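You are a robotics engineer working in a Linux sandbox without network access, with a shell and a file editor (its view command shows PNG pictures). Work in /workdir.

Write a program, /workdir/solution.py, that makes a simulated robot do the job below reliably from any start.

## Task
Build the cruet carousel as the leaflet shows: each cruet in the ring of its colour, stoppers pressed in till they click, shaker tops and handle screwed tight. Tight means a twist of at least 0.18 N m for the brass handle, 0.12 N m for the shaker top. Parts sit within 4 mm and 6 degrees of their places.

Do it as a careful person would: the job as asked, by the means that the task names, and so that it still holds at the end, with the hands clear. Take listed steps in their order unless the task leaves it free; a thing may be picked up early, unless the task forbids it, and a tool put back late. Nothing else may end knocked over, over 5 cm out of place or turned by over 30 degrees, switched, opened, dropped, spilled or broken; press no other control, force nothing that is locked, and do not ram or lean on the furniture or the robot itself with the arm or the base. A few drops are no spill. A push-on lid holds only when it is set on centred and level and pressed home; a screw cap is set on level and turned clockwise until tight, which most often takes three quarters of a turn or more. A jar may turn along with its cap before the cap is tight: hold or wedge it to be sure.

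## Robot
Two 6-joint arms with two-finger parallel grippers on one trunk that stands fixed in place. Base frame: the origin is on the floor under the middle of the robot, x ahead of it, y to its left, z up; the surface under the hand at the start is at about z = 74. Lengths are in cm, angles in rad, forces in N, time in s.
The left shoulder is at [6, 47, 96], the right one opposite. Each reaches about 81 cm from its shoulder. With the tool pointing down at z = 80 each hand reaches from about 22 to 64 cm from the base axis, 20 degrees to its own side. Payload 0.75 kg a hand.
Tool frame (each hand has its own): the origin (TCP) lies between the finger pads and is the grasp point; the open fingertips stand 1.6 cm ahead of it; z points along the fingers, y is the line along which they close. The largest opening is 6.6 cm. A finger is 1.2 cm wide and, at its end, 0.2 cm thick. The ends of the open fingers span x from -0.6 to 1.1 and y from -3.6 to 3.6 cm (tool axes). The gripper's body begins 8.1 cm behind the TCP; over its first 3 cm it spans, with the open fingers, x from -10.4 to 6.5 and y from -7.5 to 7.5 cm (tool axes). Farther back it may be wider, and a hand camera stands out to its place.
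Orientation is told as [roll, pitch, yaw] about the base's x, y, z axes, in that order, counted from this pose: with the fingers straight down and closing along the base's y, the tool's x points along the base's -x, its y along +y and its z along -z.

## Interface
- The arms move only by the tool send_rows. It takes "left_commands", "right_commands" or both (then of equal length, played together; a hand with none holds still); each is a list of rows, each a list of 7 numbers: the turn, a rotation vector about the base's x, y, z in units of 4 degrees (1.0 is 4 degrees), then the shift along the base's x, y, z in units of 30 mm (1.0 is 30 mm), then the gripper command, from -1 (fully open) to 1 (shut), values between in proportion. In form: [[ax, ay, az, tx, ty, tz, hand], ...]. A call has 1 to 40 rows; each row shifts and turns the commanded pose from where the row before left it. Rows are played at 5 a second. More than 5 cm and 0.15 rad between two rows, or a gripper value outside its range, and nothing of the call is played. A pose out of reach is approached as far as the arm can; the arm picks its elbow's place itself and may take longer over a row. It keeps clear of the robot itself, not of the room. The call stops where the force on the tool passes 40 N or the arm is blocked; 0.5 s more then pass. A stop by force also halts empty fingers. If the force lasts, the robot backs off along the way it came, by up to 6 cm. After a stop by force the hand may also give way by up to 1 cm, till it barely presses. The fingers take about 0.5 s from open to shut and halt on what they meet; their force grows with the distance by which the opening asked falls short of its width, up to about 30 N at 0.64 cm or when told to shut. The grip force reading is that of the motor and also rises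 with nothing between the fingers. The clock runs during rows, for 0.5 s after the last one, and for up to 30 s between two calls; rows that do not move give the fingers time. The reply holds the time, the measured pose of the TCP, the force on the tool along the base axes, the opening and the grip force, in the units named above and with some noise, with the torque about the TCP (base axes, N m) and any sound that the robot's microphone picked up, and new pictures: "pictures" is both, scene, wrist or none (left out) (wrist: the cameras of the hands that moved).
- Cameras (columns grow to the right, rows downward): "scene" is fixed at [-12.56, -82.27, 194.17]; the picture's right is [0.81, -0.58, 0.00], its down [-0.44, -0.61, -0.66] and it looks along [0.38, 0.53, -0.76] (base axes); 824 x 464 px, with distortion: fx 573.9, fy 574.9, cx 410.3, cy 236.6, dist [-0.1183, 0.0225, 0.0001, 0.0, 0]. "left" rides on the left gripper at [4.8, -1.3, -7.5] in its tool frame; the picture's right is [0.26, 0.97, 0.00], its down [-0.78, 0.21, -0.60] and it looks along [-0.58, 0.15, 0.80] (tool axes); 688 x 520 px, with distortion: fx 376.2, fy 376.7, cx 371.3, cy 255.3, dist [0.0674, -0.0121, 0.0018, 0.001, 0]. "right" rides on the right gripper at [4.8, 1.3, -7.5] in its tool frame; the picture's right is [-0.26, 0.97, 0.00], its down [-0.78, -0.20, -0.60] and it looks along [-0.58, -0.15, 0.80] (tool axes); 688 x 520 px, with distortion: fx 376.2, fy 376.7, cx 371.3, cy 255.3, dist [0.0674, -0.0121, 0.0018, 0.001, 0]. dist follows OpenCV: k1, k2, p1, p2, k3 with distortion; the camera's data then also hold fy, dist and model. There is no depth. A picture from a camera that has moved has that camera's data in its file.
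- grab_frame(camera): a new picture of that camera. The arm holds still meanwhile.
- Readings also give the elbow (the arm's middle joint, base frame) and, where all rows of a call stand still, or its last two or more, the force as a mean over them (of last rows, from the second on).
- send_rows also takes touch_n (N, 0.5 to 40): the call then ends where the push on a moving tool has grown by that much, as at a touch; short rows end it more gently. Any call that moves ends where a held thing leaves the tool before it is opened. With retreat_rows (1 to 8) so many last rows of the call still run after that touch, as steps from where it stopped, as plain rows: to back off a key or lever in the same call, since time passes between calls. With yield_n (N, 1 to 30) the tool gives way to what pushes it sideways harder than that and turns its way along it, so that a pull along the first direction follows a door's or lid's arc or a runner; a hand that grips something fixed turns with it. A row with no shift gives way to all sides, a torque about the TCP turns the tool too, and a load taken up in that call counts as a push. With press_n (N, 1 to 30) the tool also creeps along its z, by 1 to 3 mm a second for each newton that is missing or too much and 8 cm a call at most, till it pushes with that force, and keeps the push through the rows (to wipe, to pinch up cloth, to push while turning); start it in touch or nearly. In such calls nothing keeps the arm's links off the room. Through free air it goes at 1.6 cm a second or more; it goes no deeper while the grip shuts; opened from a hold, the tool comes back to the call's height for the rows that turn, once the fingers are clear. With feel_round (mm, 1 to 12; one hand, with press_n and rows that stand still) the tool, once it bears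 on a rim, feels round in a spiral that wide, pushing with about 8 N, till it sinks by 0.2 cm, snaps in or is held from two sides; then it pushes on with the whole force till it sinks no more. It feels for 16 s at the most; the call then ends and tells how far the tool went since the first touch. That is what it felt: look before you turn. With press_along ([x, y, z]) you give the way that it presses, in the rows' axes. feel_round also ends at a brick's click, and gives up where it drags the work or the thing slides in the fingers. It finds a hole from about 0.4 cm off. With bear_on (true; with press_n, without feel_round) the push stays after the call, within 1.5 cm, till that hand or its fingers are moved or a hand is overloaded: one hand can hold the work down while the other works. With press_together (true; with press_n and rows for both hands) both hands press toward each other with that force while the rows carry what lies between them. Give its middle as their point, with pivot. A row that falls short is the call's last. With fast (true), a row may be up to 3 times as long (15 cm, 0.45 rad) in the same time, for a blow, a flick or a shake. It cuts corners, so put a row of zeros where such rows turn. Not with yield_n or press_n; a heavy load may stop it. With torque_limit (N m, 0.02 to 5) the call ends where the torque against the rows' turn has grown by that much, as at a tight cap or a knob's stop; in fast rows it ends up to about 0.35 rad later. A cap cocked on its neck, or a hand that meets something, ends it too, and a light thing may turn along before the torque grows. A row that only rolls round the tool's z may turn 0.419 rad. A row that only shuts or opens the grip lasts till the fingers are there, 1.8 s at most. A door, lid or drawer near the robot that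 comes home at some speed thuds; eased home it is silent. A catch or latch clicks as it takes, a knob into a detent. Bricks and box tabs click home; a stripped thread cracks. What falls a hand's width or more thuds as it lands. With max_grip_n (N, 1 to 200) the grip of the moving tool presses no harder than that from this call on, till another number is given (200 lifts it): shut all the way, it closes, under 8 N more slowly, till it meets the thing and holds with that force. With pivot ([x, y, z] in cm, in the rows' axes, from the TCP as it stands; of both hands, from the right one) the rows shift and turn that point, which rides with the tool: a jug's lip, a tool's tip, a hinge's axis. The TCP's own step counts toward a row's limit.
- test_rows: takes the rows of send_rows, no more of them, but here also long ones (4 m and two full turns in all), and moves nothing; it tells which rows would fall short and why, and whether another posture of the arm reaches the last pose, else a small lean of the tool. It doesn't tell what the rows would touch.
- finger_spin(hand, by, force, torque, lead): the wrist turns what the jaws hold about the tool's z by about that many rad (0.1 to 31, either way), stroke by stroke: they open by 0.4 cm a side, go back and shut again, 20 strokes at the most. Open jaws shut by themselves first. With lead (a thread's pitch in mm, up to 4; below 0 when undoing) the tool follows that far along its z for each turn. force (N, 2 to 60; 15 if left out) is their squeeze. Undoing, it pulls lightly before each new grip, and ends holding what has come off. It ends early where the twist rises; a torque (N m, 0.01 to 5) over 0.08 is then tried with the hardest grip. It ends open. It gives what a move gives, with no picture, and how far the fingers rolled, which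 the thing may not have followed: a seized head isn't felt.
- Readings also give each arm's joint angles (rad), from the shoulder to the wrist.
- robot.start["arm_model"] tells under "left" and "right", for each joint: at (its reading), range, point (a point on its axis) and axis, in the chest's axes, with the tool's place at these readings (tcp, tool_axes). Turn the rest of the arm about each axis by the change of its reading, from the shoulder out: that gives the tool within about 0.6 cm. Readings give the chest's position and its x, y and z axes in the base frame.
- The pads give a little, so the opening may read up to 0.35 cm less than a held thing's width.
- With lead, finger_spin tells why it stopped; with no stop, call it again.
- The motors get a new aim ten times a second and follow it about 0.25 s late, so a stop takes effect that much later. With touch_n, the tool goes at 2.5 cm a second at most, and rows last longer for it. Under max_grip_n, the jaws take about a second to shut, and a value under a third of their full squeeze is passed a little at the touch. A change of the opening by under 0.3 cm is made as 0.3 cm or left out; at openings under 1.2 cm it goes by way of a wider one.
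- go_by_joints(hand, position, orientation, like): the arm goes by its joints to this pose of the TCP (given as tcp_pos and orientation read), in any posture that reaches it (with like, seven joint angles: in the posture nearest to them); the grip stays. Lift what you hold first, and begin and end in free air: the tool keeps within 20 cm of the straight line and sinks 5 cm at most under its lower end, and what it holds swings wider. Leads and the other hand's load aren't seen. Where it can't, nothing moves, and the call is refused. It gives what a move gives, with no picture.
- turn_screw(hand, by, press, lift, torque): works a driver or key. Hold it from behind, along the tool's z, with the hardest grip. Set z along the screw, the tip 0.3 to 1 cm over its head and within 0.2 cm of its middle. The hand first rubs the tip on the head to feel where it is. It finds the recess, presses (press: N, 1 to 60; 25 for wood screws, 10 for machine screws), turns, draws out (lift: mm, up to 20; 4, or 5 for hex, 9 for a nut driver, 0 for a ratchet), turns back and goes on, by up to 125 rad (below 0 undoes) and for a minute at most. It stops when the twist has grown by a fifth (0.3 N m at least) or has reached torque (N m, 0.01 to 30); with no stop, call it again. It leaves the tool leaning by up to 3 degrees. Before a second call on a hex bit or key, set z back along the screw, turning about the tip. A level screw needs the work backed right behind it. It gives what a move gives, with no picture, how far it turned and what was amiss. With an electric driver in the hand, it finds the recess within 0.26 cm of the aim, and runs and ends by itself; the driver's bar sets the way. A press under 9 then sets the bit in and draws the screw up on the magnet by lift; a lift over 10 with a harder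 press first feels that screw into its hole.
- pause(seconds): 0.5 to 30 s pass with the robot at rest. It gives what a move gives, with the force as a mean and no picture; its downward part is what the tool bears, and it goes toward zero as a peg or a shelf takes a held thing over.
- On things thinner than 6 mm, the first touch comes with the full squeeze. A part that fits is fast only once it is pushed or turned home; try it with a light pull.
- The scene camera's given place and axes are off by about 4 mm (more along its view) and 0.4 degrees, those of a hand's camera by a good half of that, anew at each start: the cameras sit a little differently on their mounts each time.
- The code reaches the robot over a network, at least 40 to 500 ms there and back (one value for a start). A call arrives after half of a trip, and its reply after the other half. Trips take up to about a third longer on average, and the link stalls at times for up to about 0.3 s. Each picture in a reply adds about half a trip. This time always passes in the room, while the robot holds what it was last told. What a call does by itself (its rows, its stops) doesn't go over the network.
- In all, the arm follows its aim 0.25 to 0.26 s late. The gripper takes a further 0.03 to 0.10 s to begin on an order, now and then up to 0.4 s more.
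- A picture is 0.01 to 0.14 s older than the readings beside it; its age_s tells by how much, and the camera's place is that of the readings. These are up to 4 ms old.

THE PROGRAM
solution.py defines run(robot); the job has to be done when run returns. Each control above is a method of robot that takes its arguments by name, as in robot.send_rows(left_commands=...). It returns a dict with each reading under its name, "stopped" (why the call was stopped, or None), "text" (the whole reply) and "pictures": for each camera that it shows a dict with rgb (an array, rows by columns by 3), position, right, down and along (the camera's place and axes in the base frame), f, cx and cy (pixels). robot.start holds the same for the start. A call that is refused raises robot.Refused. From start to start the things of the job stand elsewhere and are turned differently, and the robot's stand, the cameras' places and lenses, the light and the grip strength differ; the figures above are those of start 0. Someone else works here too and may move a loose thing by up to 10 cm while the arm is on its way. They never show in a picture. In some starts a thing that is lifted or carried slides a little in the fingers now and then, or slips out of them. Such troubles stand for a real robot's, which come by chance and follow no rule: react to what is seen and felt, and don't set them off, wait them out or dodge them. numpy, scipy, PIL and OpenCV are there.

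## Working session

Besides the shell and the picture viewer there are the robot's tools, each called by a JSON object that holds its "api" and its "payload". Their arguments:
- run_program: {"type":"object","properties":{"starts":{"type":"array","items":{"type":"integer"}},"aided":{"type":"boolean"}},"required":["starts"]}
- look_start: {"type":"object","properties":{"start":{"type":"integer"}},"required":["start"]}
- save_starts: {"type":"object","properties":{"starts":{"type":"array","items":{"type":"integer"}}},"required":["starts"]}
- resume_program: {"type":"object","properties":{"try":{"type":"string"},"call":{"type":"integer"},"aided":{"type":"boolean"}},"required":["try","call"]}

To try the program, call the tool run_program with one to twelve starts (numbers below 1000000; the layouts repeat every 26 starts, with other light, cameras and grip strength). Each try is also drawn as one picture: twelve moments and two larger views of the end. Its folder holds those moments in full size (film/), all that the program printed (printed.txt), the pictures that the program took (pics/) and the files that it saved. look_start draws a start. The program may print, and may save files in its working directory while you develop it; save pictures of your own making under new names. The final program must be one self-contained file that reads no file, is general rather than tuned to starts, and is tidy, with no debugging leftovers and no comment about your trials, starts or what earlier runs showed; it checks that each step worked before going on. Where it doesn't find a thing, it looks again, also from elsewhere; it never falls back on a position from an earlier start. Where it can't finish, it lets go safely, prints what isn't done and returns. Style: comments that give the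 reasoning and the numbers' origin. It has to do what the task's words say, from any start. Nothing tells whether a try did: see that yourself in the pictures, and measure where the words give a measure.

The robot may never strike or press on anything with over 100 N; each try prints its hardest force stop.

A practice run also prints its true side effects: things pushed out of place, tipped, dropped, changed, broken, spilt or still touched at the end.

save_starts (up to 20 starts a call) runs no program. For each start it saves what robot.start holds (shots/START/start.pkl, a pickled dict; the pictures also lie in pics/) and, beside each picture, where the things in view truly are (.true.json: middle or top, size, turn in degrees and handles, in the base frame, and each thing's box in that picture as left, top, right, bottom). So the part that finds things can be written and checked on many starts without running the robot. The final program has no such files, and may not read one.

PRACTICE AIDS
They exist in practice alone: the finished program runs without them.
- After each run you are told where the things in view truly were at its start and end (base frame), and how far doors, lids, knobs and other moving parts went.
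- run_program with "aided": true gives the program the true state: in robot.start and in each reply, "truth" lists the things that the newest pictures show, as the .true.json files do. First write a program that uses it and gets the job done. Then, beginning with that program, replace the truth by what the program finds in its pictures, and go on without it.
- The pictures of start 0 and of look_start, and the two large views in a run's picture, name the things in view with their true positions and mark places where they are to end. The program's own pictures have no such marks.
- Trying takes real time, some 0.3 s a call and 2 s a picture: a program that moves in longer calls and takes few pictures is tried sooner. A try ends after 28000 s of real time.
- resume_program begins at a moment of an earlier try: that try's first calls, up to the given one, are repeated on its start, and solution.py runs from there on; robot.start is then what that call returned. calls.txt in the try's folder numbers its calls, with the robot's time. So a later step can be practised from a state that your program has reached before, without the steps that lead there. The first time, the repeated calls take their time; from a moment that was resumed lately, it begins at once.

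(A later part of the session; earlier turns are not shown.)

```bash
cd /workdir/dev; W=170 ./lg 033.98 765 835 | grep -v "spin_stroke\|screw_stroke" | head -90; head -c 600 ../runs/034_start0/calls.txt
```

```text
 765 1399.5 .bear R miss [-3.9 -1.8 -0.4] F [4.2 9.3 7.3] n 1 f 7 w 3.30 tw 0.225
 766 1401.1 .bear R miss [-4. -1.8 -0.6] F [3.9 7.7 7.1] n 1 f 7 w 3.30 tw 0.188
 767 1402.7 .bear R miss [-4.1 -2.2 -0.8] F [4.7 8.9 6.9] n 1 f 7 w 3.30 tw 0.366
 767 1402.7 .turn turned 9.59 surplus 0.31 loose False
 770 1406.3 >withdraw L
 775 1418.6 >bend_over L [33. 40. 97.]/0.00
 776 1421.7 .bend_over L miss [-3.3 1.4 -8.9] F [ 0.5 0. -4.2] q [ 0.22 -0.21 2.14 0.06 1.24 0.21]
 776 1421.7 <screw None cpu 10
 776 1421.7 == STEP 30 check cpu 158 MB 303 min 40.0
 786 1433.4 fit foot 0.00 plat 0.50 coll 0.30 hand 0.48 pepp 0.35 salt 0.38 chil 0.46 vine 0.40 soy 0.53 lid 0.29 stop 0.44 stop 0.69 top 0.27 [-0.3 -0.7 0.7]
 786 1433.4 fit hand 0.52 [-0.1 0.2 0.2]
 786 1433.4 .measure handle True off [-0.1 0.2 0.8] tilt 0.5
 786 1433.4 fit salt 0.59 [ 0.5 0.8 -1. ]
 786 1433.4 .measure salt True off [0.5 0.8 0.8] tilt 0.2
 786 1433.4 fit lid 0.49 [-0.3 1.3 0.3]
 786 1433.4 .measure lid True off [-0.3 1.3 -0.3] tilt 0.3
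 786 1433.4 fit stop 0.52 [-0.1 1.1 -1.8]
 786 1433.4 .measure stopper True off [-0.1 1.1 4. ] tilt 0.4
 786 1433.4 fit stop 0.77 [0. 0.9 1.4]
 786 1433.4 .measure stopper True off [0. 0.9 1.2] tilt 0.6
 786 1433.4 fit top 0.68 [-0.3 -0.6 0.8]
 786 1433.4 .measure top True off [-0.3 -0.6 -0.2] tilt 1.4
 786 1433.4 == STEP 31 mount a top cpu 160 MB 303 min 40.3
 786 1433.4 >mount top[ 38.47 -51.44 74.5 ] seat[41.85 -4.05 83.24] plan(2.16 r 0.00)
 786 1433.4 >pick top[ 38.47 -51.44 74.5 ] plan(2.16 r 0.00)
 788 1439.0 fit top 0.55 [ 0.5 -0.2 0. ]
 789 1442.8 .push R miss [-1.4 0.6 0.2] F [ 2.1 -0.4 2.9] z 78.90
 790 1444.2 .push R miss [ 0.3 -0.6 -0.4] F [-0.7 -0.2 2.3] z 76.90
 791 1445.2 .push R miss [-2.6 1. -0.9] F [-3.9 0.6 2.6] z 76.40
 792 1446.4 .shut w 0.00 grip 24.8
 792 1446.4 >miss top[ 38.52 -51.54 74.5 ]
 792 1446.4 PRINT Looking again, since the fingers missed the top.
 792 1446.4 == STEP 32 check cpu 160 MB 303 min 40.7
 803 1460.8 fit foot 0.00 plat 0.50 coll 0.29 hand 0.48 pepp 0.29 salt 0.39 chil 0.51 vine 0.47 soy 0.48 lid 0.28 stop 0.47 stop 0.66 top 0.26 [-0.3 -0.6 0.8]
 803 1460.8 fit top 0.24 [ 0.9 0.2 -0.2]
 803 1460.8 fit top 0.29 [-0.2 0.1 0.2]
 803 1460.8 fit top 0.28 [0.2 0. 0.3]
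 803 1460.8 fit top 0.29 [-0.4 0. -0. ]
 803 1460.8 fit top 0.30 [ 0.4 0.3 -0.1]
 803 1460.8 fit top 0.25 [-0.4 -0.3 0.5]
 803 1460.8 fit top 0.25 [ 0.2 0.4 -0. ]
 803 1460.8 fit top 0.25 [ 0.1 0.2 -0.6]
 803 1460.8 fit top 0.28 [-0. -0.4 0.3]
 803 1460.8 fit top 0.32 [-0.2 0.3 0.2]
 803 1460.8 fit top 0.24 [-0. 0.1 0.1]
 803 1460.8 fit top 0.25 [-0.4 0. -0.4]
 803 1460.8 fit top 0.21 [-0.7 0.1 -0.5]
 803 1460.8 fit top 0.28 [-0.2 0.1 0.5]
 803 1460.8 fit top 0.29 [-0.1 -0. 0.7]
 803 1460.8 fit top 0.22 [ 0. 0.1 -0.3]
 803 1460.8 fit top 0.29 [0.1 0.4 0.5]
 803 1460.8 fit top 0.33 [ 0. -0.3 0.2]
 803 1460.8 fit top 0.27 [-0.1 -0.5 0.2]
 803 1460.8 fit top 0.26 [ 0.3 0.2 -0.8]
 803 1460.8 fit top 0.30 [-0.5 0.1 -0.1]
 803 1460.8 .measure top False off [0.9 0.2 5.2] tilt 3.2
 803 1460.8 fit hand 0.53 [-0.3 0.3 0.5]
 803 1460.8 .measure handle True off [-0.3 0.3 1.1] tilt 0.3
 803 1460.8 fit salt 0.60 [ 0.7 0.7 -1.1]
 803 1460.8 .measure salt True off [0.7 0.7 0.7] tilt 0.3
 803 1460.8 fit lid 0.55 [-0.2 1.3 0.3]
 803 1460.8 .measure lid True off [-0.2 1.3 0.1] tilt 0.1
 803 1460.8 fit stop 0.75 [0.1 0.8 1.5]
 803 1460.8 .measure stopper True off [0.1 0.8 1.7] tilt 0.2
 803 1460.8 fit stop 0.73 [0.2 0.8 1.2]
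 803 1460.8 .measure stopper True off [0.2 0.8 1.4] tilt 0.4
 803 1460.8 fit top 0.60 [-0.1 -0.1 -0.3]
 803 1460.8 .measure top True off [-0.1 -0.1 -0.5] tilt 1.3
 803 1460.8 fit top 0.24 [ 0.6 0.1 -0.3]
 803 1460.8 fit top 0.29 [-0. 0. 0.2]
 803 1460.8 fit top 0.29 [0.1 0.2 0.2]
 803 1460.8 fit top 0.28 [-0.7 0.1 0.2]
 803 1460.8 fit top 0.29 [ 0.7 0. -0. ]
 803 1460.8 fit top 0.26 [-0.4 -0.2 0.6]
 803 1460.8 fit top 0.27 [0.5 0.2 0.1]
 803 1460.8 fit top 0.25 [ 0.1 -0.2 -0.6]
 803 1460.8 fit top 0.31 [ 0.1 -0.5 0.5]
 803 1460.8 fit top 0.30 [-0.4 0. 0.6]
 803 1460.8 fit top 0.23 [-0.1 -0. 0.2]
 803 1460.8 fit top 0.26 [ 0.2 0. -0.6]
 803 1460.8 fit top 0.23 [-0.4 -0.2 -0.7]
 803 1460.8 fit top 0.27 [0.2 0.1 0.3]
 803 1460.8 fit top 0.30 [-0.5 -0.2 0.3]
 803 1460.8 fit top 0.22 [ 0.2 -0.3 -0.4]
 803 1460.8 fit top 0.31 [-0.3 0.2 0.3]
 803 1460.8 fit top 0.28 [-0.6 -0. -0. ]
 803 1460.8 fit top 0.25 [-0.3 -0.3 0. ]
 803 1460.8 fit top 0.26 [-0.1 0.1 0.2]
 803 1460.8 fit top 0.26 [-0.8 0. -0.5]
 803 1460.8 .measure top False off [0.6 0.1 4.3] tilt 3.0
1 2.9 s send_rows
2 6.0 s send_rows
3 10.2 s send_rows
4 14.1 s send_rows
5 18.4 s send_rows
6 24.2 s send_rows
7 25.6 s send_rows
8 26.5 s send_rows
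9 27.9 s send_rows
10 28.8 s send_rows
11 33.1 s send_rows
```

```bash
cd /workdir; ls; ls runs | tail -20; wc -l src/*
```

```text
__pycache__
dev
pics
runs
shots
solution.py
src
start0
v
032_start59
032_start60
032_start61
032_start62
032_start63
032_start64
032_start66
032_start71
033_start101
033_start103
033_start78
033_start80
033_start82
033_start93
033_start95
033_start96
033_start98
033_start99
034_start0
034_start9
   166 src/a_kin.py
   153 src/b_view.py
    95 src/c_calib.py
   328 src/d_shape.py
    60 src/e_parts.py
   267 src/f_find.py
   321 src/g_arm.py
   128 src/h_plan.py
   198 src/i_work.py
   221 src/j_scout.py
   214 src/k_carousel.py
   239 src/l_hands.py
   302 src/m_turn.py
   242 src/z_run.py
  2934 total
```

```bash
cd /workdir; cat dev/dev.sh dev/build.sh; cat dev/wrap.py
```

```text
#!/bin/bash
# dev.sh "{'minutes':60, 'stop':'mount a lid', START:'mode'}": builds solution.py with the development wrapper
cd /workdir; cat src/[a-z]_*.py > dev/lib.py; cat dev/lib.py dev/wrap.py > solution.py; echo "${1:-dict()}" > dev/cfg; python -m py_compile solution.py
#!/bin/bash
cd /workdir; cat src/[a-y]_*.py > dev/lib.py; cat dev/lib.py ${1:-src/z_run.py} > solution.py


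# ---------------------------------------------------------------- development wrapper
import pickle as _pk, time as _tm, os as _os, glob as _gl, sys as _sy, traceback as _tb, resource as _rs
np.set_printoptions(precision=2, suppress=True, linewidth=220)
class _Late(BaseException): pass
class _D: troubles = 0; until = 1e18; n = 0; link = None; depth = 0; pending = None; f = None; job = None; last = ''
def _log(*a):
    if _D.f is None: _D.f = open('log.txt', 'w')
    print('%4d %6.1f %s' % (_D.n, _D.link.reply['t'] if _D.link else 0, ' ' * _D.depth) + ' '.join(str(x) for x in a), file=_D.f, flush=True)
def _sh(x):
    if isinstance(x, Arm): return x.side[0].upper()
    if isinstance(x, Thing): return '%s%s' % (x.kind, x.pose.p) + ('' if x.pose.tilt() < .03 else '/%.0fdeg' % math.degrees(x.pose.tilt()))
    if isinstance(x, Pose): return '%s/%.2f' % (x.p, math.acos(np.clip(-x.R[2, 2], -1, 1)))
    if isinstance(x, Seat): return 'seat%s' % x.place()
    if isinstance(x, Plan): return 'plan(%.2f %s %s)' % (x.merit, x.arm and x.arm.side[0], x.grip and '%.2f' % math.acos(np.clip(-x.grip.R[2, 2], -1, 1)))
    if isinstance(x, Stroke): return 'stroke(%.2f %s %s %.2f %s)' % (x.merit, x.arm and x.arm.side[0], x.thing and x.thing.kind, x.angle, x.start and _sh(x.start))
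    if isinstance(x, (float, np.floating)): return '%.2f' % x
    if isinstance(x, np.ndarray): return str(x) if x.ndim == 1 else '.'
    if isinstance(x, (list, tuple)): return '[%s]' % ' '.join(map(_sh, x)) if len(x) < 4 else '[%d]' % len(x)
    if isinstance(x, (View, Chart)): return 'v'
    return str(x)
def _trace(cls, names, after=None):
    for name in names.split():
        if not hasattr(cls, name): continue
        def make(fn, name):
            def wrapped(self, *a, **k):
                _log('>' + name, *map(_sh, ((self,) if isinstance(self, Arm) else ()) + a)); _D.depth += 1; c = _tm.process_time()
                try: r = fn(self, *a, **k)
                finally: _D.depth -= 1
                c = _tm.process_time() - c
                if r is not None or c > 5: _log('<' + name, _sh(r), 'cpu %.0f' % c if c > 2 else '')
                return r
            return wrapped
        setattr(cls, name, make(getattr(cls, name), name))
def _after(cls, names, fn):
    for name in names.split():
        def make(old, name):
            def wrapped(self, *a, **k):
                r = old(self, *a, **k); s = fn(self, r, *a, **k)
                if s: _log('.' + name, s)
                return r
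            return wrapped
        if hasattr(cls, name): setattr(cls, name, make(getattr(cls, name), name))
def _miss(arm, goal):
    pt = arm.hold.p if arm.held else np.zeros(3)
    return '%s miss %s F %s' % (_sh(arm), np.round(10 * (arm.pose().apply(pt) - goal.apply(pt)), 1), np.array(arm.reading('wrist_force')))
_after(Arm, 'approach push', lambda s, r, g, *a, **k: _miss(s, g) + ' z %.2f' % g.p[2])
_after(Arm, 'bear', lambda s, r, p, f, **k: _miss(s, p[-1]) + ' n %d f %.0f w %.2f tw %.3f' % (len(p), np.linalg.norm(f), s.opening, np.dot(s.reading('ft_torque'), s.read_pose().R[:, 2]) / s.read_pose().R[2, 2]))
_after(Arm, 'shut', lambda s, r, *a: 'w %.2f grip %.1f' % (s.opening, s.reading('finger_force')))
_after(Hands, 'look', lambda s, r, arm, *a: '%s hold %s tilt %.1f w %.2f' % (r, arm.hold.p, math.degrees(arm.held_pose().tilt()), arm.opening))
_after(Carousel, 'measure', lambda s, r, v, t, seat: '%s %s off %s tilt %.1f' % (t.kind, r, np.round(10 * (t.pose.p - seat.place()), 1), math.degrees(t.pose.tilt())))
_after(Scout, 'take_stock', lambda s, r: ' '.join(_sh(t) for t in s.bench.things))
_after(Bench, 'watch', lambda s, r, *a: s.observer and _sh(s.observer) + _sh(s.observer.pose()) or 'none')
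_after(Carousel, 'read_rings', lambda s, r, *a: str(s.rings))
_trace(Scout, 'take_stock spot miss')
_after(Wrench, 'turn', lambda s, r, *a: 'turned %.2f surplus %.2f loose %s' % (s.seat.turned, s.surplus, s.seat.loose))
_trace(Bench, 'park'); _trace(Arm, 'bend_over')
_after(Arm, 'bend_over', lambda s, r, g: _miss(s, g) + ' q %s' % s.joints())
_trace(Hands, 'pick let_go insert mount put_down put_back set_up')
_trace(Turner, 'hover_over drag spin_stroke spin screw_stroke screw press settle present hold_shaker withdraw')
_trace(Job, 'review overview free_hand')
_close0 = Hands.close_on
def _close(self, arm, *a):
    try: return _close0(self, arm, *a)
    finally:
        if arm.bend < 0: arm.look(); _log('HOLD', _miss(arm, a[1]), 'q', arm.joints())
Hands.close_on = _close
_look0, _fit0, _call0 = Arm.look, fit, Link.call
def _look(self):
    v = _look0(self); v.n, v.side = _D.n, self.side
    with open('views.pkl', 'ab') as f:
        _pk.dump(dict(n=v.n, side=v.side, q=v.q, tool=(v.read_tool.p, v.read_tool.R), opening=v.opening, read=(v.read.p, v.read.R), focal=v.focal, centre=v.centre, dist=v.dist), f)
    return v
Arm.look = _look
def fit(loose, views, others=(), *a, **k):
    before = [g[0].pose.p.copy() for g, _ in loose]
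    r = _fit0(loose, views, others, *a, **k)
    if len(views) <= 4:
        _log('  fit', ' '.join('%s %.2f' % (t.kind[:4], x) for t, x in r.items()), *[np.round(10 * (g[0].pose.p - b), 1) for (g, _), b in zip(loose, before)])
        _D.pending = dict(views=[(v.n, v.side, [(p.p, p.R) for p, _ in v.other_hands]) for v in views], arms={x.side: (x.chain.errors.copy(), x.chain.white) for x in _D.job.bench.arms},
                          things=[(t.kind, t.pose.p.copy(), t.pose.R.copy(), t in r) for t in dict.fromkeys([*r, *others])])
    return r
def _call(self, name, **k):
    _D.link = self
    if _D.pending:
        with open('fits.pkl', 'ab') as f: _pk.dump(_D.pending, f)
        _D.pending = None
    if _tm.time() > _D.until: _D.until += 1e9; raise _Late()
    _D.n += 1
    r = _call0(self, name, **k)
    odd = [l for l in r['text'].splitlines() if l.startswith('heard')] + ([r['stopped']] if r['stopped'] else [])
    if odd: _log('!!', *odd)
    with open('calls.pkl', 'ab') as f: _pk.dump((_D.n, name, k, {a: b for a, b in r.items() if a != 'pictures'}), f)
    return r
Link.call = _call
def print(*a, _p=print, **k):
    if 'file' not in k: _log('PRINT', *a); a = ('[%d]' % _D.n,) + a
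    _p(*a, **k)
class _P(_pk.Pickler):
    def persistent_id(self, o):
        if isinstance(o, type) and globals().get(o.__name__) is o: return ('class', o.__name__)
        if o is _D.link.robot: return ('robot', 0)
        for k, v in KINDS.items():
            if o is v: return ('kind', k)
class _U(_pk.Unpickler):
    def persistent_load(self, i):
        return globals()[i[1]] if i[0] == 'class' else _D.robot if i[0] == 'robot' else KINDS[i[1]]
_run0 = run; _advance0 = Job.advance
def run(robot):
    _D.robot = robot
    first = 0
    if robot.start['t'] > 0:
        key = np.r_[robot.start['left_tcp_pos'], robot.start['right_tcp_pos'], robot.start['t'] / 10]
        def far(f): return np.linalg.norm(np.array(_os.path.basename(f)[:-4].split('_')[3:], float) - key)
        f = min(sorted(_gl.glob('/workdir/runs/*/st/s_*.pkl'), reverse=True), key=far)
        first, _D.n, job = _U(open(f, 'rb')).load(); job.bench.link.reply.update(robot.start)
        print('resumed', f[14:34], 'gap %.2f' % far(f))
    else:
        job = Job(robot)
    _D.job, _D.link = job, job.bench.link
    _os.makedirs('st', exist_ok=True)
    cfg = eval(open('/workdir/dev/cfg').read()); start = int(_os.getcwd().split('start')[-1])
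    _D.until = _tm.time() + 60 * cfg.get('minutes', 70); _D.k = first; mode = cfg.get(start, '')
    global ORDER
    if cfg.get('short'): ORDER = (('cage',), ('platter',), ('salt', 'pepper'), ('top',))
    if mode == 'over': Wrench.PROOF = 2.5
    advance = Job.advance
    def stepped(self):
        R = _D.link.reply; R.pop('pictures', None)
        key = np.r_[R['left_tcp_pos'], R['right_tcp_pos'], R['t'] / 10]
        with open('st/s_%d_%d_%s.pkl' % (_D.k, _D.n, '_'.join('%.2f' % x for x in key)), 'wb') as f: _P(f).dump((_D.k, _D.n, job))
        what = self.steps_left()[0][0] if self.checked else 'check'
        _log('== STEP', _D.k, what, 'cpu %.0f' % _tm.process_time(), 'MB', _rs.getrusage(0).ru_maxrss // 1024, 'min %.1f' % ((_tm.time() - t0) / 60)); _D.k += 1
        if what == cfg.get('stop') or _D.troubles > cfg.get('troubles', 7): raise _Late()
        try:
            if not (mode and _experiment(self, mode, what)): advance(self)
        except Trouble: _D.troubles += 1; raise
        except Exception:
            _D.troubles += 3
            _log(_tb.format_exc()); raise Trouble('CRASH ' + _tb.format_exc()[-300:])
    Job.advance = stepped; t0 = _tm.time(); Job.__new__ = lambda *a: job; Job.__init__ = lambda *a: None
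    try:
        _run0(robot)
        if mode.startswith('lean'):
            for word in mode.split()[1:]:
                kind, off, ang = word.split(':'); C = job.carousel; cruet = [t for t in C.seats if t.kind == kind][0]
                _log('== LEAN', word)
                try:
                    st = job.spin_stroke(0.0, [cruet]); arm = st.arm
                    g = st.start.shifted(job.hover_over(arm, cruet, st.poses(), st.opening)); job.close_on(arm, kind, g, 30)
                    g = arm.pose(); d = cruet.pose.p - C.foot.pose.p; side = heading(math.atan2(d[1], d[0]) + float(ang)) * float(off)
                    arm.lower(g.shifted(UP * 1.1), pace=0.3); arm.lower(g.shifted(UP * 1.1 + side), pace=0.3); arm.lower(g.shifted(UP * 0.8 + side), pace=0.2)
                    job.let_go(arm)
                except Trouble as e: print('lean', e)
                job.checked = False; _run0(robot)
    except _Late: print('wrapper stop')
    _log('== END cpu %.0f' % _tm.process_time(), 'MB', _rs.getrusage(0).ru_maxrss // 1024, 'min %.1f' % ((_tm.time() - t0) / 60))
def _lay(job, thing, flip):
    for yaws in (np.arange(12) * math.pi / 6,):
        spots = job.free_spots(thing, job.bench.arms)
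        if flip: frames = [f for s in spots for f in frames_at(s + UP * thing.height, -UP)]
        else: frames = [f for s in spots[:2] for y in yaws for p in [resting(thing.kind, rests(thing.kind)[1], s, y)] for f in frames_at(p.p, p.R[:, 2])]
        plan = job.bench.plan(thing, frames, 3.0); _log('lay', _sh(plan))
        if plan.sound():
            job.pick(thing, plan); job.put_down(plan.arm, plan.put, (plan.put @ plan.grip).R); return True
def _experiment(job, mode, what):
    if mode.startswith('tangle'):
        b = job.bench; obs, wk = (b.left, b.right) if mode == 'tangle' else (b.right, b.left); s = obs.sign
        qo, qw = np.array([1.4, .54, 1.04, -.31, 1.43, 1.03]), np.array([1.09, .97, .62, 0, 1.58, 2.77])
        O, W = obs.chain.frames(qo)[0], wk.chain.frames(qw)[0]; _log(_sh(O), _sh(W))
        b.park(wk); b.park(obs); b.travel(obs, O); b.observer = obs
        W0 = swung(W, np.array([37.15, -0.71 * s, 0]), 2.2 * s); W0.p[2] = W.p[2] = 85.3
        wk.move(W0.shifted(UP * 5), W0); wk.bear([swung(W0, np.array([37.15, -0.71 * s, 0]), -a * s) for a in np.arange(32) * .071], 0 * UP)
        _log('AT', _sh(wk.pose()), _sh(obs.pose()))
        for k in range(4):
            try:
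                if k:
                    job.checked = False; _advance0(job); _log('AT', _sh(wk.pose()), _sh(obs.pose()))
                b.make_way(wk, Pose([37, 0, 100], attitude(0)))
                print('FREE', k); break
            except Trouble as e: print('tangle', k, e, _D.link.reply['text'][-200:])
        raise _Late()
    if mode == 'presslid' and what == 'mount a stopper' and not hasattr(job, 'did'):
        job.did = 1; lid = [t for t in job.carousel.seats if t.kind == 'lid'][0]
        try: job.press(lid); print('LID CLICKED')
        except Trouble as e: print('LID:', e)
        return True
    if mode.startswith('topple') and what == 'place the foot':
        for word in mode.split()[1:]:
            kind = word.rstrip('!'); _log('== TOPPLE', word)
            for stage in range(7):
                try:
                    for arm in job.bench.arms:
                        if stage: job.free_hand(arm)
                    job.scout.find(job.missing([kind]))
                    thing = min(job.unmounted(kind), key=lambda t: t.pose.R[2, 2])
                    if stage == 0:
                        if thing.upright(): _lay(job, thing, False)
                        if word[-1] == '!': _lay(job, thing, True)
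                        job.scout.miss(thing)
                    elif thing.upright(): print('UP', word, stage); break
                    else: job.set_up(thing)
                except (Trouble, ValueError) as e: print('topple', word, stage, repr(e))
        raise _Late()
```

```bash
cd /workdir; dev/dev.sh "{'minutes':100,'troubles':6}"; cat dev/cfg; python -m py_compile solution.py && echo ok
```

```text
{'minutes':100,'troubles':6}
ok
```

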